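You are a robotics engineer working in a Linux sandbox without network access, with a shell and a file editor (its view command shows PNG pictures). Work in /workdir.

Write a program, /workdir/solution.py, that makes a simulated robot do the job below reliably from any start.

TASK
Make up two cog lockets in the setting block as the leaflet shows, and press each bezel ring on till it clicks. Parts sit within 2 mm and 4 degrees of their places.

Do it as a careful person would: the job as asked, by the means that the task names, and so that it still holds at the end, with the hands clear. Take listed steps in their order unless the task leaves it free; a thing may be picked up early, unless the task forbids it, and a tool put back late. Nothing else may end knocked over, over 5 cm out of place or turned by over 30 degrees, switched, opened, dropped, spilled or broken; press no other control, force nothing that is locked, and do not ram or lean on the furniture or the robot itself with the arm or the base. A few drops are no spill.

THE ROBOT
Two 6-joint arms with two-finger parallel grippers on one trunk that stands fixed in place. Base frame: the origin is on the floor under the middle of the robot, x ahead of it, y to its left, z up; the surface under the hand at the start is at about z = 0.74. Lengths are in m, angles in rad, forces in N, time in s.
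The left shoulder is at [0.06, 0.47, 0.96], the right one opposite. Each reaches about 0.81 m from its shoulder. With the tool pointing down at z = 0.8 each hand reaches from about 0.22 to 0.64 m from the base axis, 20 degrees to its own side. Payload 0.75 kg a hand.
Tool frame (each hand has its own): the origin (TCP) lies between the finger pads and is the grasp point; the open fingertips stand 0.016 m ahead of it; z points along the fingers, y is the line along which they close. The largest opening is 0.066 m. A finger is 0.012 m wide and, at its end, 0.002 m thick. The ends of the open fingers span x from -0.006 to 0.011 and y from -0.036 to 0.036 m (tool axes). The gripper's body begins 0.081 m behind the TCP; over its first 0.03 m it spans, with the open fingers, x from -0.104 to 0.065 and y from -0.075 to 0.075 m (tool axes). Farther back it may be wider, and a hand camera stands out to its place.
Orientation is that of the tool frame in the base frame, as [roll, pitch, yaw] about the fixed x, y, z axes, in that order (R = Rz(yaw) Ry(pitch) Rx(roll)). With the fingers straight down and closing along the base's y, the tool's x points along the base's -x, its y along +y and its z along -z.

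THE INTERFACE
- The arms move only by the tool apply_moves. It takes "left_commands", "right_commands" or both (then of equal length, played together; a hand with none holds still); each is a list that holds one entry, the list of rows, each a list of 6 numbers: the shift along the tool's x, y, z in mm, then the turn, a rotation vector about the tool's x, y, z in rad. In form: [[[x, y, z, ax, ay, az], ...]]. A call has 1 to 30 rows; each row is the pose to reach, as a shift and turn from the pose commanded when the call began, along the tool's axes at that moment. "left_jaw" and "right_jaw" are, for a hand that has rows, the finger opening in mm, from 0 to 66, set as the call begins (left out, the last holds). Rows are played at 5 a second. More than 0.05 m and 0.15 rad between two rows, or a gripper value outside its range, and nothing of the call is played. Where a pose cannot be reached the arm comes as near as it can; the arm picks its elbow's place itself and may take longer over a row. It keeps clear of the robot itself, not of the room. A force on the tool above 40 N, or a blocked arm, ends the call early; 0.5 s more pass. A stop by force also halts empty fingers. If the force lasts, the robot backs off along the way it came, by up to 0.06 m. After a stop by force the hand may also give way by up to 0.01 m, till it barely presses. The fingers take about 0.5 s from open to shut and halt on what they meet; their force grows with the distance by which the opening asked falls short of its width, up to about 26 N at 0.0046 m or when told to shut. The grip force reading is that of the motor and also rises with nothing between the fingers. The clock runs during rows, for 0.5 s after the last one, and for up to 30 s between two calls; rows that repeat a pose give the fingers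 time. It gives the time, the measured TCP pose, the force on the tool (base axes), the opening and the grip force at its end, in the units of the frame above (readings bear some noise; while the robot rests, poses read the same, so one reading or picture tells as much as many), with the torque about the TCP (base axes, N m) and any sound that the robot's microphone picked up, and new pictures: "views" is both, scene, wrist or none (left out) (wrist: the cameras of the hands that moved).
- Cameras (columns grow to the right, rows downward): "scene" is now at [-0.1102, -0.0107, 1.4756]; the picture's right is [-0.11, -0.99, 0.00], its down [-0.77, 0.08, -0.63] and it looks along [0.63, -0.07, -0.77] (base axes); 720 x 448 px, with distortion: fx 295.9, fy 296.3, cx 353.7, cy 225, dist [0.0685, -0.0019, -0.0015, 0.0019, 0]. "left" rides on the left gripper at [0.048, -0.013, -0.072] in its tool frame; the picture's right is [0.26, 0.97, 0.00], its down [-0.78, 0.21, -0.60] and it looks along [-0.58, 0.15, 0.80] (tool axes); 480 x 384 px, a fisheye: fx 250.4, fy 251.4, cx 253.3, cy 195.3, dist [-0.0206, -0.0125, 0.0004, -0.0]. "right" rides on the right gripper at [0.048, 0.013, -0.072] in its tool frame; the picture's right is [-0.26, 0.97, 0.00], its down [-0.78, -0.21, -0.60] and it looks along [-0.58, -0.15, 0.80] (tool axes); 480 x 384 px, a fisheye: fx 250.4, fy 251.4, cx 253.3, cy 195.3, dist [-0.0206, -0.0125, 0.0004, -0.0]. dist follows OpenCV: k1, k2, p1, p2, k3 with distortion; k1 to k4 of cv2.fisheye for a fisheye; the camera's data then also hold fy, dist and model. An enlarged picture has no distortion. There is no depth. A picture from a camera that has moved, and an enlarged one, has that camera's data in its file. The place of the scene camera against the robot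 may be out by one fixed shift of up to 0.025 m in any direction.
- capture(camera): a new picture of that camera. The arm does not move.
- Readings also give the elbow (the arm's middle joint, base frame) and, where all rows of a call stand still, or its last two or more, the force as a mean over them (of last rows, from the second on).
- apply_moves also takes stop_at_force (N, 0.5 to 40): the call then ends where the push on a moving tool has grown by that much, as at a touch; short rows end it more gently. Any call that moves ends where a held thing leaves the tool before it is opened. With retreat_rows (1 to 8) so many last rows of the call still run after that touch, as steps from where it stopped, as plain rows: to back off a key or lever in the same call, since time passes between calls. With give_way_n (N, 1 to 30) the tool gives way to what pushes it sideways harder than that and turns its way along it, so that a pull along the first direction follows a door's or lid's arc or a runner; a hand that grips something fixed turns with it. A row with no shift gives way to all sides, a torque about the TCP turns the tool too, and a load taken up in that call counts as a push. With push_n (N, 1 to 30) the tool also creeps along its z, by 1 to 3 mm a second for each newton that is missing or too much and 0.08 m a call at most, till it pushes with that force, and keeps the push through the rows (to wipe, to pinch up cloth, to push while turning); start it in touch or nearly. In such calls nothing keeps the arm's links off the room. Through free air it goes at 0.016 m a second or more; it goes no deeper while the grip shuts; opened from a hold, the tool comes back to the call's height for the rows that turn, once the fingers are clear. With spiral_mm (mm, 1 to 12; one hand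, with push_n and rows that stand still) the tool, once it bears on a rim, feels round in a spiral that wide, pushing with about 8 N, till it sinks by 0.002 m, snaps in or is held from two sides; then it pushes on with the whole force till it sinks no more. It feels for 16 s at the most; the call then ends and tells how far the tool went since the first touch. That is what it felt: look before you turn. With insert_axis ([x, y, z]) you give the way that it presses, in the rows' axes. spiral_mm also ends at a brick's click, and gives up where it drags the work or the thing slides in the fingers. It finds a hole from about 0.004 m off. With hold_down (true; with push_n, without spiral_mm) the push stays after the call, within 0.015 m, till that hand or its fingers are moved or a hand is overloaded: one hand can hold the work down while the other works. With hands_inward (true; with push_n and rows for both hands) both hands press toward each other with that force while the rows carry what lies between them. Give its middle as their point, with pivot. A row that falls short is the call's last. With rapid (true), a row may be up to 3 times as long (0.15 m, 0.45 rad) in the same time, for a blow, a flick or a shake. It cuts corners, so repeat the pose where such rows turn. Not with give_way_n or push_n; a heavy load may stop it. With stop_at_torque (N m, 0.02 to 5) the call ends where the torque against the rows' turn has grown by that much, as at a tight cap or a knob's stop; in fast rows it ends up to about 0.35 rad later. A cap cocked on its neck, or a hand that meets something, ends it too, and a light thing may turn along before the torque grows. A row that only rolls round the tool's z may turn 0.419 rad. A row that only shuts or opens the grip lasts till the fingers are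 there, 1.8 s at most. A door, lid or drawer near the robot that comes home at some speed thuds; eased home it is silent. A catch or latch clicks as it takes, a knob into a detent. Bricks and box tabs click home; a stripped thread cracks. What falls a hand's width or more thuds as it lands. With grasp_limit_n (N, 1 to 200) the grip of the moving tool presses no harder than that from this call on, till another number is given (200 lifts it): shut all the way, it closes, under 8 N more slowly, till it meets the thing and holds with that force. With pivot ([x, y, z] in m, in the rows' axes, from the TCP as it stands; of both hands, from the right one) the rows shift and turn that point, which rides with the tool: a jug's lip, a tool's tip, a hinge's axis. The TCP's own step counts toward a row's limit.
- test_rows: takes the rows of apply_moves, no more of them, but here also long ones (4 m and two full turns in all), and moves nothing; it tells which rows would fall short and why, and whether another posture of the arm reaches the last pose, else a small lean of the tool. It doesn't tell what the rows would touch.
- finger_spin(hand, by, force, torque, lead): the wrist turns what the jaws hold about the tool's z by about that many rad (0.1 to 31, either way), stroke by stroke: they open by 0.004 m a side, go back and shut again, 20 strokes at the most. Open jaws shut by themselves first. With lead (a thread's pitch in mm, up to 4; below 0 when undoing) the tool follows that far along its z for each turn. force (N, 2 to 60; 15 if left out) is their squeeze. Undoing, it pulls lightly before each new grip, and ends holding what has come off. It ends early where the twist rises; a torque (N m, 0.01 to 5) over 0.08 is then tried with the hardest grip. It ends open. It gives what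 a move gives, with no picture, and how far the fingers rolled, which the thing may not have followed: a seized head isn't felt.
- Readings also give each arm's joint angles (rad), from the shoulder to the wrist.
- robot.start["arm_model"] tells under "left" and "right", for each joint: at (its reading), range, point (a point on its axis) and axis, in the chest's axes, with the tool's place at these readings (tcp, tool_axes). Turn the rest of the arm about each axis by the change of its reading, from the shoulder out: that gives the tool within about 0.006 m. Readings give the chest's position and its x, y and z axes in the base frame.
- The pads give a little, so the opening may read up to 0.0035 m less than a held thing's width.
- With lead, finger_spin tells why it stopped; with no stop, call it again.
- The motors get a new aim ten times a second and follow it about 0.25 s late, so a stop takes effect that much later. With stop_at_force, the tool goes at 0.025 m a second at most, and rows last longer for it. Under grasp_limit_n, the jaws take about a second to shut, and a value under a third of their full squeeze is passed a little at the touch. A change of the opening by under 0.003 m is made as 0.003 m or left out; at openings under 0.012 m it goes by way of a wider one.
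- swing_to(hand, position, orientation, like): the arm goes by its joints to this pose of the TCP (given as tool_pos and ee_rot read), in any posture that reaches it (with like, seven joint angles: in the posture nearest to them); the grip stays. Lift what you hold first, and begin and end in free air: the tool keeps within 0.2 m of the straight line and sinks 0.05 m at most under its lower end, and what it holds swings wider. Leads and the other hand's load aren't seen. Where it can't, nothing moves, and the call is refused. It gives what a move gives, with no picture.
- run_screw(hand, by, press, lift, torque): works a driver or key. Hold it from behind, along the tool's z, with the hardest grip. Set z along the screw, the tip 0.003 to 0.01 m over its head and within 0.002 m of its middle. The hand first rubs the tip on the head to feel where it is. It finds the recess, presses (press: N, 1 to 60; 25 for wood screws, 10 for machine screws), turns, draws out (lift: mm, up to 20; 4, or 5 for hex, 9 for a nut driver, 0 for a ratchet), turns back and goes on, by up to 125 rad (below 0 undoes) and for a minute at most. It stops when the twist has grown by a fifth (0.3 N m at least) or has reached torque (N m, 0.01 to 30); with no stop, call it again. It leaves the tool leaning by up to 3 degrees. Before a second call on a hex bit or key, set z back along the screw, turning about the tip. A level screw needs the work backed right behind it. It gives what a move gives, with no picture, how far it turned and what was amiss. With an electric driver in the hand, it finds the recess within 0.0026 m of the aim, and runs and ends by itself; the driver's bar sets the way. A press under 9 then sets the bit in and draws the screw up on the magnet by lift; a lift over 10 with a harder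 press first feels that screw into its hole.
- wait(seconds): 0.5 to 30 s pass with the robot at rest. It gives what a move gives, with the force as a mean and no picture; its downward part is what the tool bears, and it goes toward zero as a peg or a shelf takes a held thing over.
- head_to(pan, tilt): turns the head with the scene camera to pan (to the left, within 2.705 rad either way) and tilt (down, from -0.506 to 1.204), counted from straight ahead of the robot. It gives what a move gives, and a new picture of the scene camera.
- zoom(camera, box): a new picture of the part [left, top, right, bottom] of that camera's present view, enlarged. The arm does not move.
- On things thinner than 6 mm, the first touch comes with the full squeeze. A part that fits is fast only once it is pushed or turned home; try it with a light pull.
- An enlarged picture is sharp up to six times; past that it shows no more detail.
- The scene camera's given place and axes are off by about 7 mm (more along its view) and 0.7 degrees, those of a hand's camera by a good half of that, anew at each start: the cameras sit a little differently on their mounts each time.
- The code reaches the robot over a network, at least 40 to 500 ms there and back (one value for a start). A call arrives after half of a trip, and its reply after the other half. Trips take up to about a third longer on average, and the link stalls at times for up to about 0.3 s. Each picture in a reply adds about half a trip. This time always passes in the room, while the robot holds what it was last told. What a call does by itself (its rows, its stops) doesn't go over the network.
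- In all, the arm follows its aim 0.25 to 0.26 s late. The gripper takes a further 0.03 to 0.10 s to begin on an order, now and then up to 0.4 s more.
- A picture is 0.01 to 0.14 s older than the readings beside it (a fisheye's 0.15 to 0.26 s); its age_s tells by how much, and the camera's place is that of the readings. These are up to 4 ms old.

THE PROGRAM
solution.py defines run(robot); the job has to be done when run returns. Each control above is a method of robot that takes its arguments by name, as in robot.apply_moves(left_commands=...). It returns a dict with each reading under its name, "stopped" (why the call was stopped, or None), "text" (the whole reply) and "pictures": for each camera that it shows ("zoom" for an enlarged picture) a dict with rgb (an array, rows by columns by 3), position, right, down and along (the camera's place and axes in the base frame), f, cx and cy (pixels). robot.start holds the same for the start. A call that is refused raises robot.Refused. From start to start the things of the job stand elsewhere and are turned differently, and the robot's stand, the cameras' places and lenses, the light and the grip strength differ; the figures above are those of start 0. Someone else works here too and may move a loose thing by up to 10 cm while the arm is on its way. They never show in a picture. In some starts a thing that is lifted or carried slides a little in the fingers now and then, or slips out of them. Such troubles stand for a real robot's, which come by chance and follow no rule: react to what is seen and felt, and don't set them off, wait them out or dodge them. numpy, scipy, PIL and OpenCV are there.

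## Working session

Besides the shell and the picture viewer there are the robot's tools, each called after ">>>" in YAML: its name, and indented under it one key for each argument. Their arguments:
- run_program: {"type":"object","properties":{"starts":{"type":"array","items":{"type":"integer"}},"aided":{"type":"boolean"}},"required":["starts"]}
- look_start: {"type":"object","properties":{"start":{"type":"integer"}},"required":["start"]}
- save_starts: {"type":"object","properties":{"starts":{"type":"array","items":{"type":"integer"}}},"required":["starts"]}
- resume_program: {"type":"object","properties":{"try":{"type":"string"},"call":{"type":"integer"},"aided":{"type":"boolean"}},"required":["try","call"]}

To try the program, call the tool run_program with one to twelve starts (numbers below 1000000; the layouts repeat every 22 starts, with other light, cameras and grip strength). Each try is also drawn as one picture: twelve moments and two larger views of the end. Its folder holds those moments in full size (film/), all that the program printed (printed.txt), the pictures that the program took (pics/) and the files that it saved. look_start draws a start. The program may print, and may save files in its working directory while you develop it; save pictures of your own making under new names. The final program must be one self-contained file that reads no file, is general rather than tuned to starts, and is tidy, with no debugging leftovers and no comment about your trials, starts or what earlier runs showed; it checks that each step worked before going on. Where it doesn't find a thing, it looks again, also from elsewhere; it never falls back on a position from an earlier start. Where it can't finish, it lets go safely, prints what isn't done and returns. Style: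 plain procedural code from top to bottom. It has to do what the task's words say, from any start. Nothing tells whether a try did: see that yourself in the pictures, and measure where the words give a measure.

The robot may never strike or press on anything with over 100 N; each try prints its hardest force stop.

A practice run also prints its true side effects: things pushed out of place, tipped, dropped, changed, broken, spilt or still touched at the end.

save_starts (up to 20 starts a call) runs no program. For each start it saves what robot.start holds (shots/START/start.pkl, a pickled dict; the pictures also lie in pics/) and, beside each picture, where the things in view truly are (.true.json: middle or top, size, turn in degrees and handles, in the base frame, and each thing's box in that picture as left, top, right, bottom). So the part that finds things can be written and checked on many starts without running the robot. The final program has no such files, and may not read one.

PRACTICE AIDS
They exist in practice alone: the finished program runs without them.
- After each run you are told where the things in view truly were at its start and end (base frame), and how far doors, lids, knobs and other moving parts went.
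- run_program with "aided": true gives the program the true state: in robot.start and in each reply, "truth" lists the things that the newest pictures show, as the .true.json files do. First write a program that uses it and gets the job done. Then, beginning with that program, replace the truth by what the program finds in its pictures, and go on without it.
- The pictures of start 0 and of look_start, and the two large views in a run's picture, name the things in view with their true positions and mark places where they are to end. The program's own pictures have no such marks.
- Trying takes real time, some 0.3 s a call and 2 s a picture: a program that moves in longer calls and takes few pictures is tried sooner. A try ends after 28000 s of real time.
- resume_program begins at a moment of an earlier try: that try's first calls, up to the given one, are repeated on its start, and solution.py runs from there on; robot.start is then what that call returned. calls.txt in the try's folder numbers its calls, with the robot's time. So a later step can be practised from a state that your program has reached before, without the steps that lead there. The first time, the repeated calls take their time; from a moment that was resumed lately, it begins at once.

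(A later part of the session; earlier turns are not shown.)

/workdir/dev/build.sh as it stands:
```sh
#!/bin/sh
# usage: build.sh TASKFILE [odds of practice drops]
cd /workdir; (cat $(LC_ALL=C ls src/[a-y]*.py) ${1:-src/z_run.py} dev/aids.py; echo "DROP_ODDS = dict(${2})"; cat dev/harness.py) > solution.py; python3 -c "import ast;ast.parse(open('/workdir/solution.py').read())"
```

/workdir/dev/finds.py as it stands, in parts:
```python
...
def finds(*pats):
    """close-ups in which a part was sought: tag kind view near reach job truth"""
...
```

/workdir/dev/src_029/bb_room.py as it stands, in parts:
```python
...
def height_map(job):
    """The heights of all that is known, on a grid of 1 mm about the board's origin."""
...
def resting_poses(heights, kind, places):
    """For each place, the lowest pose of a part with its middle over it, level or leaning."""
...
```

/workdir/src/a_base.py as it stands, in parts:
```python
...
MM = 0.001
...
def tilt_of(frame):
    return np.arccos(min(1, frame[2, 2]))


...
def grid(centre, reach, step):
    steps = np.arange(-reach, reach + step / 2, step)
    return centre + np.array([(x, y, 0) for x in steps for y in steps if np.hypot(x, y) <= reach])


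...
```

```bash
cd /workdir; cat src/z_run.py
```

```text
# ---------------------------------------------------------------- choosing and placing a hand

def hand_for(place, held, heading):
    """The hand's pose that puts a point, given in the hand's frame, at a place."""
    return level(place - turn(heading * UP) @ held, heading)


def heading_at(arm, place):
    """The heading that suits the wrist at a place."""
    return bearing(arm, place)[0] + arm['side'] * 0.2


def lowest(heights, hand, lean, width):
    """The height under which the hand would meet something while its fingers close on this width."""
    finger = MM * np.array([(-0.8, 0, 16), (8.7, 2, 16), (-4, 6, 6), (11, 6, 6), (-8, 10, -4), (13, 10, -4), (-15, 20, -24)])
    fingers = [(finger + [0, width / 2 + gap * MM, 0]) * [1, side, 1] for gap in (1.5, 4, 6) for side in SIDES]
    body = MM * np.array([(x, y, -81) for x in (-104, -75) for y in range(-75, 76, 15)])
    points = apply(hand @ tool_in_hand(lean), np.vstack(fingers + [body]))
    return hand[2, 3] + np.max(height_at(heights, points) - points[:, 2])


def grip_for(heights, kind, lying, lean, heading):
    """The hand's pose for gripping a part as it lies, how much of the rim it takes, and how poor that is."""
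    part = PARTS[kind]
    slope = abs(lying[:3, 2] @ turn(heading * UP)[:, 1])
    middle = apply(lying, part['edge'] / 2 * UP)
    top = middle[2] + part['edge'] / 2 - slope * part['radius']
    hand = hand_for(middle, [1 * MM, 0, 0], heading)
    hand[2, 3] = max(top - part['edge'] - part['grip'], lowest(heights, hand, lean, 2 * part['radius']) + 1.2 * MM)
    bite = top - hand[2, 3]
    on_bail = kind == 'case' and abs(np.sin(heading - yaw_of(lying))) > 0.9
    return hand, bite, 3 * on_bail + 3 * slope - bite / (8 * MM) + max(0, 3 - bite / MM)


def park(arm):
    """Raises the hand and puts it aside, ahead of its shoulder."""
    aside = apply(arm['board'], arm['shoulder'] * [1, 1, 0] + [0.42, -arm['side'] * 0.04, TABLE_HEIGHT + 0.17])
    rise(arm, 80 * MM)
    travel(arm, level(aside, heading_at(arm, aside)))
    arm['parked'] = True


def awkwardness(arm, lean, places, headings):
    """How near an arm comes to a straight elbow or wrist, at which it moves less steadily."""
    try:
        angles = np.array([angles_for(dict(arm, lean=lean), hand) for hand in map(level, places, headings)])
    except Trouble:
        return np.inf
    return max(0, 1.2 - angles[:, 2].min()) + 0.4 * max(0, np.abs(angles[:, 3]).max() - 0.6) + 0.4 * lean


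def choose_arm(arms, places, twist=None, hindrance=lambda lean, heading: 0):
    """The arm and the headings that best reach these places; the other arm is put aside.

    With a twist, the second heading is that far from the first.
    """
    choices = []
    for arm in arms:
        for more in (*np.arange(0, 1.7, 0.2), -1.0, -1.2):
            headings = np.array([heading_at(arm, place) for place in places])
            headings[0] += arm['side'] * more
            if twist is not None:
                headings = arm['side'] * max(arm['side'] * (headings - [0, twist])) + np.array([0, twist])
            for lean in np.arange(0.35, 0.64, 0.04):
                cost = awkwardness(arm, lean, places, headings) + max(0.3 * more, -0.6 * more) + hindrance(lean, headings[0])
                choices.append((cost, arm, lean, headings))
    cost, arm, lean, headings = min(choices, key=lambda choice: choice[0])
    note('choose', arm, round(cost, 2), round(lean, 2), headings, headings[0] - heading_at(arm, places[0]))
    if cost == np.inf:
        raise Trouble('neither arm reaches the place')
    for other in arms:
        rise(other)
        if other is not arm and not other['parked']:
            park(other)
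    arm['parked'], arm['lean'] = False, lean
    return arm, headings


def hover(arm, job, base, hand, jaw=None):
    """Brings the hand to a pose given in the frame of the board or the block, looking on the way."""
    goal = job[base] @ hand
    travel(arm, shift(max(0, CRUISE - goal[2, 3]) * UP) @ goal, jaw)
    look(arm, job)
    settle(arm, job[base] @ hand, 2.5 * MM, 2.5 * MM, give=30 * MM)
    look(arm, job)


def over_seat(arms, job, side, hindrance=lambda lean, heading: 0):
    """Brings an open hand over a pocket, and tells the arm, its heading and where the case's middle is."""
    arm, (heading,) = choose_arm(arms, [seat_place(job, side)], None, hindrance)
    hover(arm, job, 'block', level(pocket_place(side) + 25 * MM * UP, heading - yaw_of(job['block'])), 66 * MM)
    return arm, heading, find_pocket(close_up(arm), job, side)[:3, 3] + job['necks'][side]


def overlook(arm, job, place, spread=0.0):
    """A wide view from high over a place."""
    rise(arm, 80 * MM)
    arm['parked'], arm['lean'] = False, 0.45
    travel(arm, level(place, heading_at(arm, place)))
    return look(arm, job, spread)


# ---------------------------------------------------------------- finding things

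def find_job(arms, job, scene=None):
    """Finds the board roughly with the head's camera and then closely with each hand's."""
    for pan in (0.2, 0, -0.3, 0.4):
        if scene is None:
            for arm in arms:
                park(arm)
            scene = arms[0]['robot'].head_to(pan=pan, tilt=0.9)['pictures']['scene']
        try:
            board = inverse(find_board(scene))
            for arm in arms:
                arm['board'] = arm['to_board'] = board
                overlook(arm, job, np.array([-0.03, arm['side'] * 0.24, 0.16]), spread=0.06)
                arm['board'] = arm['to_board']
            return
        except Trouble as trouble:
            print(f'Looking again: {trouble}.')
            scene = None
    raise Trouble('the job board was not found')


def find_block(arms, job):
    """Finds the setting block, wherever it stands on the board."""
    place = np.array([-0.02, 0, 0.12])
    view = overlook(choose_arm(arms, [place])[0], job, place)
    if not view['block seen']:
        rings = np.vstack([moved(shift(pocket_place(side)), ring_outline()[::4]) for side in SIDES])
        poses = np.array([[level(place, yaw) for place in grid(0, 0.12, 3 * MM)] for yaw in np.arange(-0.6, 0.61, 0.05)])
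        scores = np.array([edge_scores(view, rings, row) for row in poses])
        shares, _, block = fit_board(view, dict(job, block=poses.reshape(-1, 4, 4)[scores.argmax()]), np.eye(4))
        note('find_block', None, scores.max(), shares, block[:2, 3] / MM)
        if shares[1] > 0.7:
            job['block'] = block


def seek(arms, job, kind, side):
    """Looks for a part all over its half of the board, on its stand and by its seat, and tells how it lies."""
    poses = resting_poses(height_map(job), kind, grid(np.array([0.035, side * 0.14, 0]), 0.2, 3 * MM))
    scores = np.zeros(len(poses))
    for x, y in ((0.01, 0.07), (0.07, 0.14), (0.01, 0.22)):
        place = np.array([x, side * y, 0.12])
        arm, _ = choose_arm(arms, [place])
        view = overlook(arm, job, place)
        note('survey', arm, kind, side, truth(arm, kind, side), view=view, truth=true_pose(kind, side), job=dict(job, taken=set(job['taken']), done=set(job['done'])))
        for top, radius in round_things(job):
            rim = circle(top, radius + 2.5 * MM, UP, 24)[:, :3]
            view = covered(view, np.vstack([rim, rim - 12 * MM * UP * (top[2] < BLOCK[3])]))
        scores = np.maximum(scores, edge_scores(view, rim_outline(kind), poses, 1.5))
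    leads = [(0.45, stand_place(kind, side), 15 * MM), (0.5, seat_place(job, side), 28 * MM)]
    for _ in range(3):
        place = poses[scores.argmax(), :3, 3]
        leads.append((scores.max(), place, 12 * MM))
        scores[np.linalg.norm(poses[:, :3, 3] - place, axis=1) < 15 * MM] = 0
    note('leads', None, *[np.r_[lead[0], lead[1] / MM] for lead in leads[2:]], true_pose(kind, side) is not None and true_pose(kind, side)[:3, 3] / MM)
    for _, place, reach in sorted(leads, key=lambda lead: -lead[0]):
        arm, (heading,) = choose_arm(arms, [place])
        hover(arm, job, 'board', level(place * [1, 1, 0] + (CLEAR + 5 * MM) * UP, heading), 66 * MM)
        lying = find_part(close_up(arm), job, kind, place, reach)
        if lying is not None:
            return lying
    raise Trouble(f'the {kind} was not found')


# ---------------------------------------------------------------- handling parts

def let_go(arm):
    """Opens the fingers at the start of a slow lift, while friction still holds the joints."""
    arm['load'] = None
    play(arm, [arm['command'] - [0, 0.045, 0.012, 0, 0, 0]], 66 * MM, stop_at_force=40)


def holds(arm, kind):
    return -6.5 * MM < opening(arm) - 2 * PARTS[kind]['radius'] < 2.5 * MM


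def fetch(arms, job, kind, side, lying):
    """Picks a part up with the arm that suits best, and tells which."""
    width, place = 2 * PARTS[kind]['radius'], lying[:3, 3]
    heights = widened(height_map(dict(job, taken=job['taken'] | {(kind, side)})), 1 * MM)
    twist = np.clip(wrapped(yaw_of(job['block']) - yaw_of(lying), PERIOD[kind]), -1.3, 1.3) if kind in PERIOD else None
    arm, headings = choose_arm(arms, [place, seat_place(job, side) + 15 * MM * UP], twist,
                               lambda lean, heading: grip_for(heights, kind, lying, lean, heading)[2])
    hand = grip_for(heights, kind, lying, arm['lean'], headings[0])[0]
    above = max(hand[2, 3] + 22 * MM, lowest(widened(heights, 8 * MM), hand, arm['lean'], width) + 10 * MM)
    hover(arm, job, 'board', shift((above - hand[2, 3]) * UP) @ hand, width + 10 * MM)
    job['taken'].add((kind, side))
    lying = find_part(close_up(arm), job, kind, place, 12 * MM)
    if lying is None:
        raise Trouble(f'the {kind} is not where it should be')
    hand, bite, _ = grip_for(widened(height_map(job), 1 * MM), kind, lying, arm['lean'], headings[0])
    note('grip', arm, hand[:3, 3] / MM, round(bite / MM, 1), truth(arm, kind, side))
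    settle(arm, shift((above - hand[2, 3]) * UP) @ hand, 1.2 * MM, 1.2 * MM)
    settle(arm, hand, 1.2 * MM, np.clip(bite / 4, 0.6 * MM, 1.2 * MM))
    if bite < 2 * MM:
        go(arm, [arm['command'] - depth * MM * upward(arm, arm['command']) for depth in (1, 2, 3)])
    set_jaw(arm, 0, 6, ease=6 * MM * (bite >= 2 * MM), grasp_limit_n=6)
    view = close_up(arm)
    held = inverse(view['hand']) @ lying
    held[1, 3] = 0
    found, share = locate(view, part_outline(kind), view['hand'] @ held)
    held = inverse(view['hand']) @ found if share > 0.55 else held
    note('lifted', arm, held[:3, 3] / MM, round(np.degrees(yaw_of(held) + headings[0]), 1), round(share, 2), round(opening(arm) / MM, 1), truth(arm, kind, side))
    if not holds(arm, kind):
        let_go(arm)
        raise Trouble(f'the fingers missed the {kind}')
    arm['load'] = dict(kind=kind, held=held, heading=headings[1])
    rise(arm)
    return arm


def put(arm, job, side):
    """Holds a part just over its seat and lets it go."""
    load = arm['load']
    kind = load['kind']

    def above(seat, height):
        held, heading = load['held'], load['heading']
        if kind in PERIOD:
            heading += np.clip(wrapped(yaw_of(job['block']) - yaw_of(held) - heading, PERIOD[kind]), -0.25, 0.25)
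        height += (RING_TOP if kind == 'case' else NECK_TOP) + 3.5 * MM
        height += max(held[2, 3], np.sin(tilt_of(held)) * PARTS[kind]['radius'] - 3 * MM, 0)
        return hand_for(seat + height * UP, held[:3, 3], heading)

    mishap(arm, job, kind, side, 'way', above(seat_place(job, side), 6 * MM))
    hover(arm, job, 'block', inverse(job['block']) @ above(seat_place(job, side), 6 * MM))
    mishap(arm, job, kind, side, 'hover', above(seat_place(job, side), 6 * MM))
    for across in np.linspace(0.42, 0.9, 9) * MM:
        view = close_up(arm)
        if kind in ('disc', 'cog', 'bezel'):
            found, share = locate(view, part_outline(kind), view['hand'] @ load['held'], reaches=(14, 8, 6, 4, 3))
            note('  held', arm, ((inverse(view['hand']) @ found) - load['held'])[:3, 3] / MM, round(share, 2))
            if share > 0.6:
                load['held'] = inverse(view['hand']) @ found
        seat = find_pocket(behind(view, load), job, side)[:3, 3] + job['necks'][side]
        miss = np.r_[(seat - apply(view['hand'], load['held'][:3, 3]))[:2], (above(seat, 0) - view['hand'])[2, 3]]
        note('over', arm, -miss / MM, round(np.degrees(yaw_of(view['hand'] @ load['held']) - yaw_of(job['block'])), 1), held=load['held'])
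        if np.hypot(*miss[:2]) < across and abs(miss[2]) < 2 * MM:
            break
        settle(arm, above(seat, 0), across - 0.05 * MM, 1.6 * MM)
    mishap(arm, job, kind, side, 'miss', above(seat, 0))
    let_go(arm)


def nudge(arms, job, kind, side, offset):
    """Closes the fingers over the middle of a seat, so that a part that has caught on its edge slides in."""
    direction = np.arctan2(offset[1], offset[0])
    arm, heading, seat = over_seat(arms, job, side, lambda lean, heading: 2 * max(0.2, abs(np.cos(heading - direction))))
    closing, offset = turn(heading * UP)[:, 1], np.r_[offset, 0]
    middle = seat + offset - closing * np.clip(offset @ closing, -9 * MM, 9 * MM)
    first = NECK_GRIP if kind == 'case' else NECK_TOP + PARTS[kind]['edge'] / 2 + 0.4 * MM
    for height in first + MM * np.array([0, 0.6, 1.2]):
        settle(arm, level(middle + height * UP, heading), 1 * MM, 0.5 * MM)
        set_jaw(arm, 37 * MM, 8, ease=6 * MM, grasp_limit_n=6)
        caught_neck = opening(arm) > 2 * NECK_RADIUS - 3 * MM
        note('nudged', arm, (hand_now(arm)[:3, 3] - seat) / MM, round(opening(arm) / MM, 1), round(np.degrees(heading - direction)))
        let_go(arm)
        if kind == 'case' or not caught_neck:
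            break
    return arm


def twist(arms, job, side, angle):
    """Turns a case in its pocket, by the last joint alone."""
    arm, heading, seat = over_seat(arms, job, side)
    settle(arm, level(seat + NECK_GRIP * UP, heading), 0.8 * MM, 0.8 * MM)
    set_jaw(arm, 0, 6, ease=6 * MM, grasp_limit_n=6)
    goal = yaw_of(hand_now(arm)) + np.clip(angle, -0.25, 0.25)
    for _ in range(8):
        short = goal - yaw_of(hand_now(arm))
        note('  twist', arm, round(np.degrees(short), 1), (hand_now(arm)[:3, 3] - seat) / MM, round(opening(arm) / MM, 1))
        if short * np.sign(angle) < 0.004:
            break
        go(arm, [arm['command'] + [0, 0, 0, 0, 0, short / hand_jacobian(arm, arm['command'])[5, 5]]])
    let_go(arm)
    return arm


def press(arms, job, side):
    """Presses a bezel straight down with both fingertips, and tells the arm and whether it clicked."""
    arm, heading, seat = over_seat(arms, job, side)
    set_jaw(arm, 42 * MM, grasp_limit_n=200)
    settle(arm, level(seat + 19.5 * MM * UP, heading), 0.8 * MM, 1.2 * MM)
    jacobian = hand_jacobian(arm, arm['command'])
    path = [arm['command'], arm['command'] - (hand_now(arm)[2, 3] - seat[2] - 14 * MM) * upward(arm, arm['command'])]
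    play(arm, ramp(arm, *path, 1.5 * MM) + [path[-1]] * 3)
    for force in (10, 15, 20, 24, 28, 32, 35, 35):
        if arm['reply'].get('heard') or arm['reply']['stopped']:
            break
        felt = arm['to_board'][:3, :3] @ arm['reply'][arm['name'] + '_mean force']
        note('push', arm, force, felt, (hand_now(arm)[:3, 3] - seat) / MM)
        path.append(path[-1] + jacobian[:3].T @ ((felt - force * UP) * [0.25, 0.25, 0.9]) / STIFFNESS)
        play(arm, ramp(arm, *path[-2:], 2 * MM) + [path[-1]] * 3)
    clicked = 'snap' in str(arm['reply'].get('heard'))
    note('pressed', arm, arm['reply'].get('heard'), arm['reply'].get(arm['name'] + '_mean force'), truth(arm, 'bezel', side))
    play(arm, path[:1] if arm['reply']['stopped'] else path[::-1])
    rise(arm, seat[2] + 25 * MM)
    set_jaw(arm, 66 * MM)
    return arm, clicked


# ---------------------------------------------------------------- the job

def make_sure(arms, arm, job, kind, side):
    """Sees to it that a part at its seat is right in and square with the block; false if it is not there."""
    if (kind, side) not in job['done']:
        offset = inspect(close_up(arm), job, kind, side)
        for _ in range(5):
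            if offset is not None and offset.any():
                arm = nudge(arms, job, kind, side, offset)
                offset = inspect(close_up(arm), job, kind, side)
        if offset is None or offset.any():
            return False
        if kind == 'bezel':
            arm, clicked = press(arms, job, side)
            if not clicked:
                return False
        job['done'].add((kind, side))
    for _ in range(12):
        turns = find_turns(close_up(arm), job, side)
        if np.abs(turns).max() < np.radians(2.2) or abs(turns.mean()) < np.radians(0.8):
            break
        arm = twist(arms, job, side, -turns.mean())
    if np.abs(turns).max() > np.radians(4) and kind == 'bezel':
        print(f'Not right: the {SIDES[side]} locket is turned by {np.degrees(np.abs(turns).max()):.0f} degrees.')
    return True


def set_part(arms, job, kind, side):
    """Brings a part into its seat from wherever it lies, and tells whether that worked."""
    lying, upset = level(stand_place(kind, side), 0), False
    for _ in range(8):
        try:
            if upset:
                find_job(arms, job)
                find_block(arms, job)
            carriers = [arm for arm in arms if arm['load']]
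            if not carriers and (kind, side) in job['taken']:
                if make_sure(arms, over_seat(arms, job, side)[0], job, kind, side):
                    return True
            upset = False
            if carriers:
                arm, _ = choose_arm(carriers, [seat_place(job, side)])
            else:
                arm = fetch(arms, job, kind, side, seek(arms, job, kind, side) if lying is None else lying)
            put(arm, job, side)
            if make_sure(arms, arm, job, kind, side):
                return True
        except Trouble as trouble:
            print(f'The {SIDES[side]} {kind}: {trouble}.')
            note('TROUBLE', None, str(trouble)[:90])
            upset = True
            for arm in arms:
                if not arm['parked'] and not (arm['load'] and holds(arm, kind)):
                    let_go(arm)
        lying = None
    return False


def put_back(arms, job, side):
    """Sets a part that is still in a hand back on its stand."""
    for arm in arms:
        if arm['load']:
            kind, held = arm['load']['kind'], arm['load']['held']
            place = stand_place(kind, side) + 2 * MM * UP
            try:
                rise(arm)
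                hand = hand_for(place, held[:3, 3], heading_at(arm, place))
                travel(arm, shift((CRUISE - hand[2, 3]) * UP) @ hand)
                settle(arm, shift(15 * MM * UP) @ hand, 2 * MM, 2 * MM, give=30 * MM)
                settle(arm, hand, 1.5 * MM, 1.5 * MM)
            except Trouble as trouble:
                print(f'The {kind} could not be put back: {trouble}.')
            let_go(arm)


def run(robot):
    arms = [make_arm(robot, name) for name in SIDES.values()]
    job = dict(board=np.eye(4), block=np.eye(4), taken=set(), done=set(), necks={side: np.zeros(3) for side in SIDES})
    sides = list(SIDES)
    try:
        find_job(arms, job, robot.start['pictures']['scene'])
        for arm in arms:
            find_fingers(arm)
        find_block(arms, job)
        for kind in PARTS:
            for side in list(sides):
                note('PART', None, kind, side, max(arm['reply']['time_s'] for arm in arms))
                if not set_part(arms, job, kind, side):
                    note('FAILED', None, kind, side, truth(None, kind, side))
                    put_back(arms, job, side)
                    sides.remove(side)
                note('SEATED', None, truth(None, kind, side))
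    except Trouble as trouble:
        print(f'Stopped: {trouble}.')
    for arm in arms:
        try:
            park(arm)
        except Trouble as trouble:
            print(f"The {arm['name']} hand may not be clear: {trouble}.")
    for side, name in SIDES.items():
        missing = [kind for kind in PARTS if (kind, side) not in job['done']]
        print(f'Not done: the {name} locket still needs its ' + ', '.join(missing) + '.' if missing else f'The {name} locket is made up.')
```

```bash
cd /workdir; cat dev/aids.py dev/harness.py; cat dev/t55.py dev/t41.py dev/t.py; ls runs | tail -15
```

```text
# ---- development aids
WORDS = {'case': 'locket case', 'disc': 'brass disc', 'cog': 'copper cog', 'lens': 'domed lens', 'bezel': 'bezel ring'}
def truths():
    return [LOG[0][1].get('truth') or []] + [e[3]['truth'] for e in LOG if e[0] == 'call' and e[3].get('truth')]
def true_frame(name):
    B = [t for tt in truths() for t in tt if t['name'] == name][-1]
    return level(np.array([*B['centre'][:2], 0.74]), np.radians(B['yaw'] + 90)) @ shift([-0.035 * (name != 'setting block'), 0, 0])
def true_thing(kind, side):
    F = inverse(true_frame('setting block'))
    for T in truths()[::-1]:
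        C = [t for t in T if WORDS[kind] in t['name'] and apply(F, t['centre'])[1] * side > -0.035]
        if C: return max(C, key=lambda t: apply(F, t['centre'])[1] * side)
def true_pose(kind, side, frame='blue job board'):
    if not truths()[-1]: return None
    t = true_thing(kind, side)
    half = dict(case=5.75, disc=0.5, cog=1, lens=3.5, bezel=2.75)[kind] * MM
    return inverse(true_frame(frame)) @ level(np.array(t['centre']), np.radians(t['yaw'] + 90)) @ shift([-4.4 * MM * (kind == 'case'), 0, -half])
def truth(arm, kind, side):
    P = true_pose(kind, side, 'setting block')
    return P is not None and (kind, np.round((P[:3, 3] - pocket_place(side)) / MM, 1).tolist(), round(np.degrees(yaw_of(P))), true_thing(kind, side)['tilt'])
DROPS = {}
def mishap(arm, job, kind, side, stage, goal):
    """Practice only: opens the fingers on the way, to try the recovery."""
    first = (kind, side) not in DROPS
    if first:
        rng = np.random.default_rng(int(abs(LOG[0][1]['left_tool_pos'][0]) * 1e4) + int(arm['reply']['time_s'] * 10))
        DROPS[kind, side] = [rng.choice(['way', 'hover', 'miss', 'none'], p=DROP_ODDS.get(kind, [0, 0, 0, 1])), max(0, rng.uniform(-0.15, 1)), rng]
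    plan, fraction, rng = DROPS[kind, side]
    if plan != stage: return
    DROPS[kind, side][0] = 'none'
    if stage == 'miss':
        angle, far = rng.uniform(0, 7), (1 + fraction * (5 if kind == 'case' else 11)) * MM
        settle(arm, shift(far * np.array([np.cos(angle), np.sin(angle), 0])) @ goal, 1 * MM, 1.5 * MM)
        return note('MISS', arm, kind, side, far / MM * np.array([np.cos(angle), np.sin(angle)]))
    if stage == 'way':
        end = angles_for(arm, shift((CRUISE - goal[2, 3]) * UP) @ goal) + arm['lag']
        go(arm, [arm['command'] + fraction * (end - arm['command'])])
    else:
        angle = rng.uniform(0, 7)
        settle(arm, shift(fraction * 5 * MM * np.array([np.cos(angle), np.sin(angle), 0]) - 4 * MM * UP) @ goal, 1.5 * MM, 1.5 * MM)
    play(arm, [arm['command']] * 3, 66 * MM)
    note('DROP', arm, kind, side, stage, round(fraction, 2), hand_now(arm)[:3, 3] / MM)
    arm['load'] = None
    raise Trouble('dropped for practice')


# ---- development harness
import pickle as _pickle
LOG = []
def note(tag, arm=None, *a, **k):
    LOG.append(('note', tag, arm and arm['name'], a, k))
    if a:
        with np.printoptions(suppress=True, precision=2, linewidth=200):
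            with open('notes.txt', 'a') as f: print(len(LOG) - 1, tag, arm['name'][0] if arm else '', *a, file=f)
class _Robot:
    def __init__(self, robot): self._r = robot; self.start = robot.start; self.Refused = robot.Refused; self.n = 0; LOG.append(('start', robot.start))
    def __getattr__(self, name):
        def call(**k):
            r = getattr(self._r, name)(**k); self.n += 1
            LOG.append(('call', name, k, r, self.n)); return r
        return call
_run = run
def run(robot):
    try: _run(_Robot(robot))
    finally: _pickle.dump(LOG, open('log.pkl', 'wb'))
exec(open('/workdir/dev/finds.py').read())
N=[]
def note(tag,arm,*a,**k):
    if tag=='find_part': N.append(a)
seen=set()
for kind in PARTS:
  yes=[];no=[]
  for o in finds(*sys.argv[1:]):
    if o['kind']!=kind: continue
    T=o['truth']; there=np.hypot(*(T[:3,3]-o['near'])[:2])<o['reach']
    key=(o['tag'][:6],o['kind'],tuple((T[:3,3]*300).round()),tuple((o['near'][:2]*100).round()),round(yaw_of(o['view']['hand'])*2))
    if key in seen or (T[2,3]>0.028 and np.hypot(T[0,3],abs(T[1,3])-0.045)<0.004): continue
    seen.add(key)
    f=find_part(o['view'],o['job'],kind,o['near'],o['reach']); a=N[-1]
    if there:
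        err=None if f is None else np.hypot(*(f-T)[:2,3])/MM
        yes.append('%.2f/%.2f'%a[1:3]+('' if err is not None and err<2.2 and abs(np.degrees(tilt_of(f))-o['tilt'])<6 else ' [%s tilt %s err %s %s]'%(o['tag'],o['tilt'],err and round(err,1),f is not None and round(np.degrees(tilt_of(f))))))
    else: no.append('%.2f/%.2f'%a[1:3]+(' [%s FALSE]'%o['tag'] if f is not None else ''))
  print(kind,'there:',*yes); print('   not there:',*no)
exec(open('/workdir/dev/t.py').read())
np.set_printoptions(precision=1)
keep=sys.argv[2].split(',') if len(sys.argv)>2 else ['PART','DROP','MISS','offset','TROUBLE','inspect','touch','lifted','nudged','SEATED','FAILED','FLIPPED','pressed']
for run in sorted(glob.glob(f'/workdir/runs/{sys.argv[1]}*')):
    L=pickle.load(open(run+'/log.pkl','rb')); print(run[-10:]); last=None
    for i,e in enumerate(L):
        if e[0]=='call' and e[3].get('stopped') : print('   ',i,'STOP',e[3]['stopped'][:70])
        if e[0]!='note' or e[1].strip() not in keep: continue
        a=e[3]
        if e[1]=='inspect': a=a[-1][1:] if a[-1] else a
        print('' if e[1]=='PART' else '   ',i,e[1],(e[2] or ' ')[0],*a)
import sys,pickle,glob,time
sys.path.insert(0,'/workdir/dev')
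from mont import mont
import numpy as np
np.set_printoptions(suppress=True,precision=2,linewidth=220)
for _f in sorted(glob.glob('/workdir/src/[a-y]*.py')): exec(compile(open(_f).read(),_f,'exec'))
def draw(pic,T,outs,s=1,hidden=None,gamma=0.7):
    im=(255*(pic['rgb']/255.)**gamma).astype(np.uint8)
    if hidden is not None: im[hidden,1]=np.minimum(im[hidden,1].astype(int)+40,255)
    im=cv2.resize(im,None,fx=s,fy=s,interpolation=cv2.INTER_CUBIC)
    if isinstance(outs,np.ndarray): outs=[outs]
    for X,col in zip(outs,[(255,0,0),(0,255,0),(0,255,255),(255,0,255),(255,255,0)]*4):
        Xc=apply(inverse(T),X[:,:3]); uv=project(pic,Xc)
        for (u,v),z in zip(uv,Xc[:,2]):
            if z>0.01 and abs(u)<2000 and abs(v)<2000: cv2.circle(im,(int(((u+.5)*s-.5)*16),int(((v+.5)*s-.5)*16)),10,col,-1,cv2.LINE_AA,4)
    return im
def rpose(r,h): return pose(Rotation.from_euler('xyz',r[h+'_ee_rot']).as_matrix(), r[h+'_tool_pos'])

def note(*a,**k): pass
def truth(*a): pass
def true_pose(*a): pass
def load(run):
    return pickle.load(open(glob.glob(f'/workdir/runs/{run}*/log.pkl')[0],'rb'))
def fake_arms(L):
    s=L[0][1]
    class R:
        start=s
        def zoom(self,camera,box): return ([e[3] for e in L if e[0]=='call' and e[1]=='zoom' and e[2]['camera']==camera]+[e[3] for e in L if e[0]=='call' and e[1]=='zoom'])[0]
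    return {n:make_arm(R(),n) for n in ('right','left')}
def commands(L):
    """yields index, name, args, reply, q_cmd, q_read"""
    A=fake_arms(L); T={n:forward(a,a['command'])[0] for n,a in A.items()}
    for i,e in enumerate(L):
        if e[0]=='call' and e[1]=='apply_moves':
            for n in A:
                if n+'_commands' in e[2]:
                    row=np.array(e[2][n+'_commands'][0][-1]); T[n]=T[n]@pose(turn(row[3:]),row[:3]/1000)
                    q=read_angles(A[n],e[3]); yield i,n,e[2],e[3],joint_angles(A[n],T[n],q),q,A[n]
027_start45
028_start48
028_start49
029_start50
029_start51
029_start52
029_start53
029_start54
029_start55
029_start66
029_start67
029_start68
029_start69
029_start70
029_start71
```

```bash
cd /workdir; cat dev/finds.py; cat > dev/t61.py <<'E'
exec(open('/workdir/dev/finds.py').read())
for o in finds('029_start67'):
    if o['kind']=='bezel':
        print(o['tag'],o['near']/MM,o['reach'],o['truth'][:3,3]/MM, sorted(o['job']['taken']))
        places=grid(o['near'],o['reach'],MM)
        poses=resting_poses(height_map(o['job']),'bezel',places)
        n=poses[np.linalg.norm(poses[:,:3,3]-o['near'],axis=1).argmin()]
        print(n[:3,3]/MM,np.degrees(tilt_of(n)), np.sort(poses[:,2,3])[:20]/MM)
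E
python3 dev/t61.py
```

```text
exec(open('/workdir/dev/loose.py').read())
import os
def finds(*pats):
    """close-ups in which a part was sought: tag kind view near reach job truth"""
    for run in sorted(sum((glob.glob(f'/workdir/runs/{a}*') for a in pats),[])):
        c=run+'/finds.pkl'; name=run.split('/')[-1].replace('start','')
        if not os.path.exists(c):
            L=pickle.load(open(run+'/log.pkl','rb')); out=[]; job=dict(board=np.eye(4),block=np.eye(4),taken=set(),done=set()); T=None; tr=None
            for i,e in enumerate(L):
                if e[0]!='note': continue
                if e[1]=='PART': kind,side=e[3][:2]; T=level(stand_place(kind,side),0); tr=(kind,0,0,0); fresh=True; job=dict(job,taken=job['taken']|{(kind,side)})
                if e[1]=='close_up': v=e[4]['view']
                if e[1]=='survey': job,T,tr=e[4]['job'],e[4]['truth'],e[3][2]; fresh=False
                if e[1]=='loose': out.append(dict(tag=f'{name}:{i}',kind=kind,view=v,near=e[4]['truth'][:3,3]+[0.003,-0.003,0],reach=0.012,job=job,truth=e[4]['truth'],tilt=tr[3],fresh=False))
                if e[1]=='find_part':
                    near=e[4].get('near', v['hand'][:3,3]*[1,1,0]); out.append(dict(tag=f'{name}:{i}',kind=kind,view=v,near=near,reach=e[4].get('reach',0.012+0.016*(np.hypot(near[0],abs(near[1])-0.045)<0.006)),job=e[4].get('job',job),truth=T,tilt=tr[3],fresh=fresh))
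            pickle.dump(out,open(c,'wb'))
        yield from pickle.load(open(c,'rb'))
029_67:858 [  0.58 -44.42  31.  ] 0.028 [  80.   -228.     21.25] [('case', -1), ('case', 1), ('cog', -1), ('cog', 1), ('disc', -1), ('disc', 1), ('lens', -1), ('lens', 1)]
[  0.58 -44.42  38.5 ] 0.0 [34.87 34.87 34.87 34.87 34.87 34.87 34.87 34.87 34.87 34.87 34.87 34.87 34.87 34.87 34.87 34.87 34.87 34.87 34.87 34.87]
029_67:875 [  80. -228.   21.] 0.015 [  80.   -228.     21.25] [('case', -1), ('case', 1), ('cog', -1), ('cog', 1), ('disc', -1), ('disc', 1), ('lens', -1), ('lens', 1)]
[  80.  -228.    26.5] 0.0 [23.61 23.61 24.07 24.07 24.07 24.07 24.07 24.07 24.07 24.07 24.07 24.07 24.07 24.07 24.07 24.07 24.07 24.07 24.07 24.07]
029_67:890 [ 78. -16.   9.] 0.012 [  80.   -228.     21.25] [('case', -1), ('case', 1), ('cog', -1), ('cog', 1), ('disc', -1), ('disc', 1), ('lens', -1), ('lens', 1)]
[ 78. -16.   9.] 0.0 [9. 9. 9. 9. 9. 9. 9. 9. 9. 9. 9. 9. 9. 9. 9. 9. 9. 9. 9. 9.]
029_67:905 [-45.   -34.    25.35] 0.012 [  80.   -228.     21.25] [('case', -1), ('case', 1), ('cog', -1), ('cog', 1), ('disc', -1), ('disc', 1), ('lens', -1), ('lens', 1)]
[-45.   -34.    25.35] 41.252961249419265 [18.26 20.29 20.29 20.29 20.29 20.29 20.29 20.29 20.29 20.29 20.29 20.29 20.29 20.29 20.29 20.29 20.29 20.29 20.29 20.29]
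029_67:920 [  72.   -271.     14.19] 0.012 [  80.   -228.     21.25] [('case', -1), ('case', 1), ('cog', -1), ('cog', 1), ('disc', -1), ('disc', 1), ('lens', -1), ('lens', 1)]
[  72.   -271.     14.19] 30.93972093706445 [7.29 7.29 7.29 7.29 7.29 7.29 7.29 7.29 7.29 7.29 7.29 7.29 7.29 7.29 7.29 7.29 7.29 7.29 7.29 7.29]
029_67:968 [  0.46 -44.01  31.  ] 0.028 [  80.   -228.     21.25] [('case', -1), ('case', 1), ('cog', -1), ('cog', 1), ('disc', -1), ('disc', 1), ('lens', -1), ('lens', 1)]
[  0.46 -44.01  38.5 ] 0.0 [34.69 34.87 34.87 34.87 34.87 34.87 34.87 34.87 34.87 34.87 34.87 34.87 34.87 34.87 34.87 34.87 34.87 34.87 34.87 34.87]
029_67:983 [  80. -228.   21.] 0.015 [  80.   -228.     21.25] [('case', -1), ('case', 1), ('cog', -1), ('cog', 1), ('disc', -1), ('disc', 1), ('lens', -1), ('lens', 1)]
[  80.  -228.    26.5] 0.0 [23.61 23.61 24.07 24.07 24.07 24.07 24.07 24.07 24.07 24.07 24.07 24.07 24.07 24.07 24.07 24.07 24.07 24.07 24.07 24.07]
029_67:998 [ 84. -16.   9.] 0.012 [  80.   -228.     21.25] [('case', -1), ('case', 1), ('cog', -1), ('cog', 1), ('disc', -1), ('disc', 1), ('lens', -1), ('lens', 1)]
[ 84. -16.   9.] 0.0 [9. 9. 9. 9. 9. 9. 9. 9. 9. 9. 9. 9. 9. 9. 9. 9. 9. 9. 9. 9.]
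029_67:1013 [-45.   -34.    25.35] 0.012 [  80.   -228.     21.25] [('case', -1), ('case', 1), ('cog', -1), ('cog', 1), ('disc', -1), ('disc', 1), ('lens', -1), ('lens', 1)]
[-45.   -34.    25.35] 41.252961249419265 [18.26 20.29 20.29 20.29 20.29 20.29 20.29 20.29 20.29 20.29 20.29 20.29 20.29 20.29 20.29 20.29 20.29 20.29 20.29 20.29]
029_67:1030 [15.   56.   38.03] 0.012 [  80.   -228.     21.25] [('case', -1), ('case', 1), ('cog', -1), ('cog', 1), ('disc', -1), ('disc', 1), ('lens', -1), ('lens', 1)]
[15.   56.   38.47] 15.469860468532225 [35.87 36.23 36.23 36.23 36.32 36.77 36.93 36.93 37.11 37.11 37.11 37.11 37.11 37.11 37.11 37.11 37.11 37.11 37.11 37.11]
029_67:1080 [ -0.08 -45.22  31.  ] 0.028 [  80.   -228.     21.25] [('case', -1), ('case', 1), ('cog', -1), ('cog', 1), ('disc', -1), ('disc', 1), ('lens', -1), ('lens', 1)]
[ -0.08 -45.22  38.5 ] 0.0 [34.87 34.87 34.87 34.87 34.87 34.87 34.87 34.87 34.87 34.87 34.87 34.87 34.87 34.87 34.87 34.87 34.87 34.87 34.87 34.87]
029_67:1095 [  80. -228.   21.] 0.015 [  80.   -228.     21.25] [('case', -1), ('case', 1), ('cog', -1), ('cog', 1), ('disc', -1), ('disc', 1), ('lens', -1), ('lens', 1)]
[  80.  -228.    26.5] 0.0 [23.61 23.61 24.07 24.07 24.07 24.07 24.07 24.07 24.07 24.07 24.07 24.07 24.07 24.07 24.07 24.07 24.07 24.07 24.07 24.07]
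029_67:1110 [ 78. -19.   9.] 0.012 [  80.   -228.     21.25] [('case', -1), ('case', 1), ('cog', -1), ('cog', 1), ('disc', -1), ('disc', 1), ('lens', -1), ('lens', 1)]
[ 78. -19.   9.] 0.0 [9. 9. 9. 9. 9. 9. 9. 9. 9. 9. 9. 9. 9. 9. 9. 9. 9. 9. 9. 9.]
029_67:1125 [-42.   -40.    25.35] 0.012 [  80.   -228.     21.25] [('case', -1), ('case', 1), ('cog', -1), ('cog', 1), ('disc', -1), ('disc', 1), ('lens', -1), ('lens', 1)]
[-42.   -40.    25.35] 41.252961249419265 [20.29 21.67 21.67 21.67 21.67 21.67 21.67 21.67 21.67 21.67 22.93 22.93 22.93 22.93 22.93 22.93 22.93 22.93 22.93 22.93]
029_67:1140 [18.   56.   37.96] 0.012 [  80.   -228.     21.25] [('case', -1), ('case', 1), ('cog', -1), ('cog', 1), ('disc', -1), ('disc', 1), ('lens', -1), ('lens', 1)]
[18.   56.   37.96] 20.626480624709647 [34.87 34.87 34.87 34.87 35.67 35.87 35.87 36.13 36.13 36.13 36.13 36.13 36.13 36.13 36.13 36.13 36.13 36.13 36.13 36.13]
029_67:1186 [ -0.06 -45.09  31.  ] 0.028 [  80.   -228.     21.25] [('case', -1), ('case', 1), ('cog', -1), ('cog', 1), ('disc', -1), ('disc', 1), ('lens', -1), ('lens', 1)]
[ -0.06 -45.09  38.5 ] 0.0 [34.87 34.87 34.87 34.87 34.87 34.87 34.87 34.87 34.87 34.87 34.87 34.87 34.87 34.87 34.87 34.87 34.87 34.87 34.87 34.87]
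029_67:1201 [  80. -228.   21.] 0.015 [  80.   -228.     21.25] [('case', -1), ('case', 1), ('cog', -1), ('cog', 1), ('disc', -1), ('disc', 1), ('lens', -1), ('lens', 1)]
[  80.  -228.    26.5] 0.0 [23.61 23.61 24.07 24.07 24.07 24.07 24.07 24.07 24.07 24.07 24.07 24.07 24.07 24.07 24.07 24.07 24.07 24.07 24.07 24.07]
029_67:1216 [ 78. -16.   9.] 0.012 [  80.   -228.     21.25] [('case', -1), ('case', 1), ('cog', -1), ('cog', 1), ('disc', -1), ('disc', 1), ('lens', -1), ('lens', 1)]
[ 78. -16.   9.] 0.0 [9. 9. 9. 9. 9. 9. 9. 9. 9. 9. 9. 9. 9. 9. 9. 9. 9. 9. 9. 9.]
029_67:1231 [-42.   -40.    25.35] 0.012 [  80.   -228.     21.25] [('case', -1), ('case', 1), ('cog', -1), ('cog', 1), ('disc', -1), ('disc', 1), ('lens', -1), ('lens', 1)]
[-42.   -40.    25.35] 41.252961249419265 [20.29 21.67 21.67 21.67 21.67 21.67 21.67 21.67 21.67 21.67 22.93 22.93 22.93 22.93 22.93 22.93 22.93 22.93 22.93 22.93]
029_67:1246 [  72.   -274.     14.19] 0.012 [  80.   -228.     21.25] [('case', -1), ('case', 1), ('cog', -1), ('cog', 1), ('disc', -1), ('disc', 1), ('lens', -1), ('lens', 1)]
[  72.   -274.     14.19] 30.93972093706445 [6.61 7.29 7.29 7.29 7.29 7.29 7.29 7.29 7.29 7.29 7.29 7.29 7.29 7.29 7.29 7.29 7.29 7.29 7.29 7.29]
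029_67:1294 [ -0.2  -44.99  31.  ] 0.028 [  80.   -228.     21.25] [('case', -1), ('case', 1), ('cog', -1), ('cog', 1), ('disc', -1), ('disc', 1), ('lens', -1), ('lens', 1)]
[ -0.2  -44.99  38.5 ] 0.0 [34.87 34.87 34.87 34.87 34.87 34.87 34.87 34.87 34.87 34.87 34.87 34.87 34.87 34.87 34.87 34.87 34.87 34.87 34.87 34.87]
029_67:1309 [  80. -228.   21.] 0.015 [  80.   -228.     21.25] [('case', -1), ('case', 1), ('cog', -1), ('cog', 1), ('disc', -1), ('disc', 1), ('lens', -1), ('lens', 1)]
[  80.  -228.    26.5] 0.0 [23.61 23.61 24.07 24.07 24.07 24.07 24.07 24.07 24.07 24.07 24.07 24.07 24.07 24.07 24.07 24.07 24.07 24.07 24.07 24.07]
029_67:1324 [  80.1  -227.48   22.89] 0.012 [  80.   -228.     21.25] [('bezel', -1), ('case', -1), ('case', 1), ('cog', -1), ('cog', 1), ('disc', -1), ('disc', 1), ('lens', -1), ('lens', 1)]
[  80.1  -226.48   22.85] 5.1566201561773966 [21.   21.   21.   21.   21.   21.   22.11 22.3  22.3  22.5  22.57 22.57 22.57 22.57 22.57 22.57 22.57 22.57 22.57 22.57]
029_67:1436 [ 80. 228.  21.] 0.012 [ 80. 228.  21.] [('bezel', -1), ('bezel', 1), ('case', -1), ('case', 1), ('cog', -1), ('cog', 1), ('disc', -1), ('disc', 1), ('lens', -1), ('lens', 1)]
[ 80. 228.  21.] 0.0 [21.   21.   21.   21.   21.   22.11 22.11 22.57 22.57 22.57 22.57 22.57 22.57 22.57 22.57 22.57 22.57 22.57 22.57 22.57]
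```

```bash
cd /workdir; python3 - <<'E'
p='src/z_run.py'; s=open(p).read()
s=s.replace('''and tells how it lies."""
    poses = resting_poses(height_map(job), kind, grid(np.array([0.035''','''and tells how it lies."""
    job['taken'].add((kind, side))
    poses = resting_poses(height_map(job), kind, grid(np.array([0.035''')
open(p,'w').write(s)
E
sh dev/build.sh src/z_run.py "case=[0,0,1,0],disc=[0,0,1,0],cog=[0,0,1,0],lens=[0,0,1,0],bezel=[0,0,1,0]"; grep -n "job\['taken'\].add" solution.py
```

```text
950:    job['taken'].add((kind, side))
999:    job['taken'].add((kind, side))
```

>>> run_program:
  starts: [72,73]
  aided: true

```text
start 72: the program ran to its end; ended at 1345 s after 634 calls; force stops 0; side effects: none; picture: runs/030_start72/film.png
truly, at the start (base frame, m): locket case middle [0.471, 0.095, 0.765], turned -90.0 degrees; finished brass disc middle [0.467, 0.175, 0.761], turned -90.0 degrees; copper cog middle [0.579, 0.015, 0.762], turned -90.0 degrees; domed lens middle [0.562, 0.095, 0.765], turned -90.0 degrees; locket case middle [0.471, -0.195, 0.765], turned -90.0 degrees; finished brass disc middle [0.467, -0.275, 0.761], turned -90.0 degrees; copper cog middle [0.579, -0.115, 0.762], turned -90.0 degrees; domed lens middle [0.562, -0.195, 0.765], turned -90.0 degrees; bezel ring middle [0.562, 0.178, 0.764], turned -90.0 degrees; bezel ring middle [0.562, -0.278, 0.764], turned -90.0 degrees; teal mailer left wall top middle [0.282, -0.715, 0.741], turned to -0.0 degrees (shut 90.0, open 0.0); teal mailer left outer wall middle [0.282, -0.745, 0.741], turned to -0.0 degrees (shut 90.0, open 0.0); teal mailer left back ear middle [0.359, -0.753, 0.741], turned to 0.0 degrees (shut 90.0, open 0.0); teal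 mailer left inner wall middle [0.282, -0.686, 0.741], turned to -0.0 degrees (shut 90.0, open 0.0); pendant box middle [0.372, -0.66, 0.749], turned -86.0 degrees; teal mailer left front ear middle [0.205, -0.753, 0.741], turned to -0.0 degrees (shut 90.0, open 0.0)
truly, at the end (base frame, m): locket case middle [0.487, -0.005, 0.777], turned -92.0 degrees; finished brass disc middle [0.482, -0.005, 0.776], turned -94.0 degrees; copper cog middle [0.482, -0.006, 0.778], turned -91.0 degrees; domed lens middle [0.482, -0.005, 0.783], turned -103.0 degrees; locket case middle [0.486, -0.095, 0.777], turned -90.0 degrees; finished brass disc middle [0.482, -0.095, 0.776], turned -77.0 degrees; copper cog middle [0.483, -0.095, 0.778], turned -90.0 degrees; domed lens middle [0.482, -0.095, 0.783], turned -77.0 degrees; bezel ring middle [0.482, -0.004, 0.781], turned -84.0 degrees; bezel ring middle [0.482, -0.095, 0.781], turned -69.0 degrees; wax tin middle [0.462, -0.66, 0.748], turned -90.0 degrees; pendant box middle [0.372, -0.66, 0.749], turned -86.0 degrees; teal mailer left inner wall middle [0.282, -0.686, 0.741], turned to -0.0 degrees (shut 90.0, open 0.0); teal mailer left lid wing middle [0.437, -0.764, 0.741], turned to 0.0 degrees (shut 90.0, open 0.0); teal mailer left back ear middle [0.359, -0.753, 0.741], turned to 0.0 degrees (shut 90.0, open 0.0); teal mailer left wall top middle [0.282, -0.715, 0.741], turned to -0.0 degrees (shut 90.0, open 0.0)
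truly, parts that move: teal mailer left wall top turns from 90 (shut) to 0 (open) degrees: -0 at the start, -0 to -0 on the way, -0 at the end; teal mailer left outer wall turns from 90 (shut) to 0 (open) degrees: -0 at the start, -0 to -0 on the way, -0 at the end; teal mailer left back ear turns from 90 (shut) to 0 (open) degrees: 0 at the start, 0 to 0 on the way, 0 at the end; teal mailer left inner wall turns from 90 (shut) to 0 (open) degrees: -0 at the start, -0 to -0 on the way, -0 at the end; teal mailer left front ear turns from 90 (shut) to 0 (open) degrees: -0 at the start, -0 to -0 on the way, -0 at the end; teal mailer left lid wing turns from 90 (shut) to 0 (open) degrees: 0 at the start, 0 to 0 on the way, 0 at the end
The left bezel: the bezel is not where it should be.
The left bezel: the bezel was not found.
The right locket is made up.
The left locket is made up.

start 73: the program ran to its end; ended at 1325 s after 651 calls; force stops 0; side effects: none; picture: runs/030_start73/film.png
truly, at the start (base frame, m): locket case middle [0.471, 0.045, 0.765], turned -90.0 degrees; finished brass disc middle [0.467, 0.125, 0.761], turned -90.0 degrees; copper cog middle [0.579, -0.035, 0.762], turned -90.0 degrees; domed lens middle [0.562, 0.045, 0.765], turned -90.0 degrees; locket case middle [0.471, -0.245, 0.765], turned -90.0 degrees; finished brass disc middle [0.467, -0.325, 0.761], turned -90.0 degrees; copper cog middle [0.579, -0.165, 0.762], turned -90.0 degrees; domed lens middle [0.562, -0.245, 0.765], turned -90.0 degrees; bezel ring middle [0.562, 0.128, 0.764], turned -90.0 degrees; bezel ring middle [0.562, -0.328, 0.764], turned -90.0 degrees; setting block middle [0.482, -0.1, 0.762], turned -90.0 degrees; blue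 job board middle [0.517, -0.1, 0.752], turned -90.0 degrees
truly, at the end (base frame, m): locket case middle [0.487, -0.054, 0.777], turned -89.0 degrees; finished brass disc middle [0.483, -0.055, 0.776], turned -95.0 degrees; copper cog middle [0.483, -0.054, 0.778], turned -89.0 degrees; domed lens middle [0.482, -0.055, 0.783], turned -78.0 degrees; locket case middle [0.486, -0.145, 0.777], turned -89.0 degrees; finished brass disc middle [0.482, -0.145, 0.776], turned -68.0 degrees; copper cog middle [0.482, -0.145, 0.778], turned -89.0 degrees; domed lens middle [0.481, -0.145, 0.783], turned -75.0 degrees; bezel ring middle [0.482, -0.054, 0.781], turned -174.0 degrees; bezel ring middle [0.481, -0.145, 0.781], turned -71.0 degrees; wax tin middle [0.462, -0.71, 0.748], turned -90.0 degrees; pendant box middle [0.372, -0.71, 0.749], turned -86.0 degrees; setting block middle [0.482, -0.1, 0.762], turned -90.0 degrees; blue job board middle [0.517, -0.1, 0.752], turned -90.0 degrees; teal mailer left inner wall middle [0.282, -0.736, 0.741], turned to -0.0 degrees (shut 90.0, open 0.0); teal mailer left lid wing middle [0.437, -0.814, 0.741], turned to 0.0 degrees (shut 90.0, open 0.0)
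truly, parts that move: teal mailer left inner wall turns from 90 (shut) to 0 (open) degrees: -0 at the start, -0 to -0 on the way, -0 at the end; teal mailer left wall top turns from 90 (shut) to 0 (open) degrees: -0 at the start, -0 to -0 on the way, -0 at the end; teal mailer left lid wing turns from 90 (shut) to 0 (open) degrees: 0 at the start, 0 to 0 on the way, 0 at the end
The right case: the case's bail was not recognised.
The right bezel: the right arm was stopped: stopped in row 2 (right hand): the held thing left the tool; the commanded pose is now the measured one.
The right locket is made up.
The left locket is made up.
```

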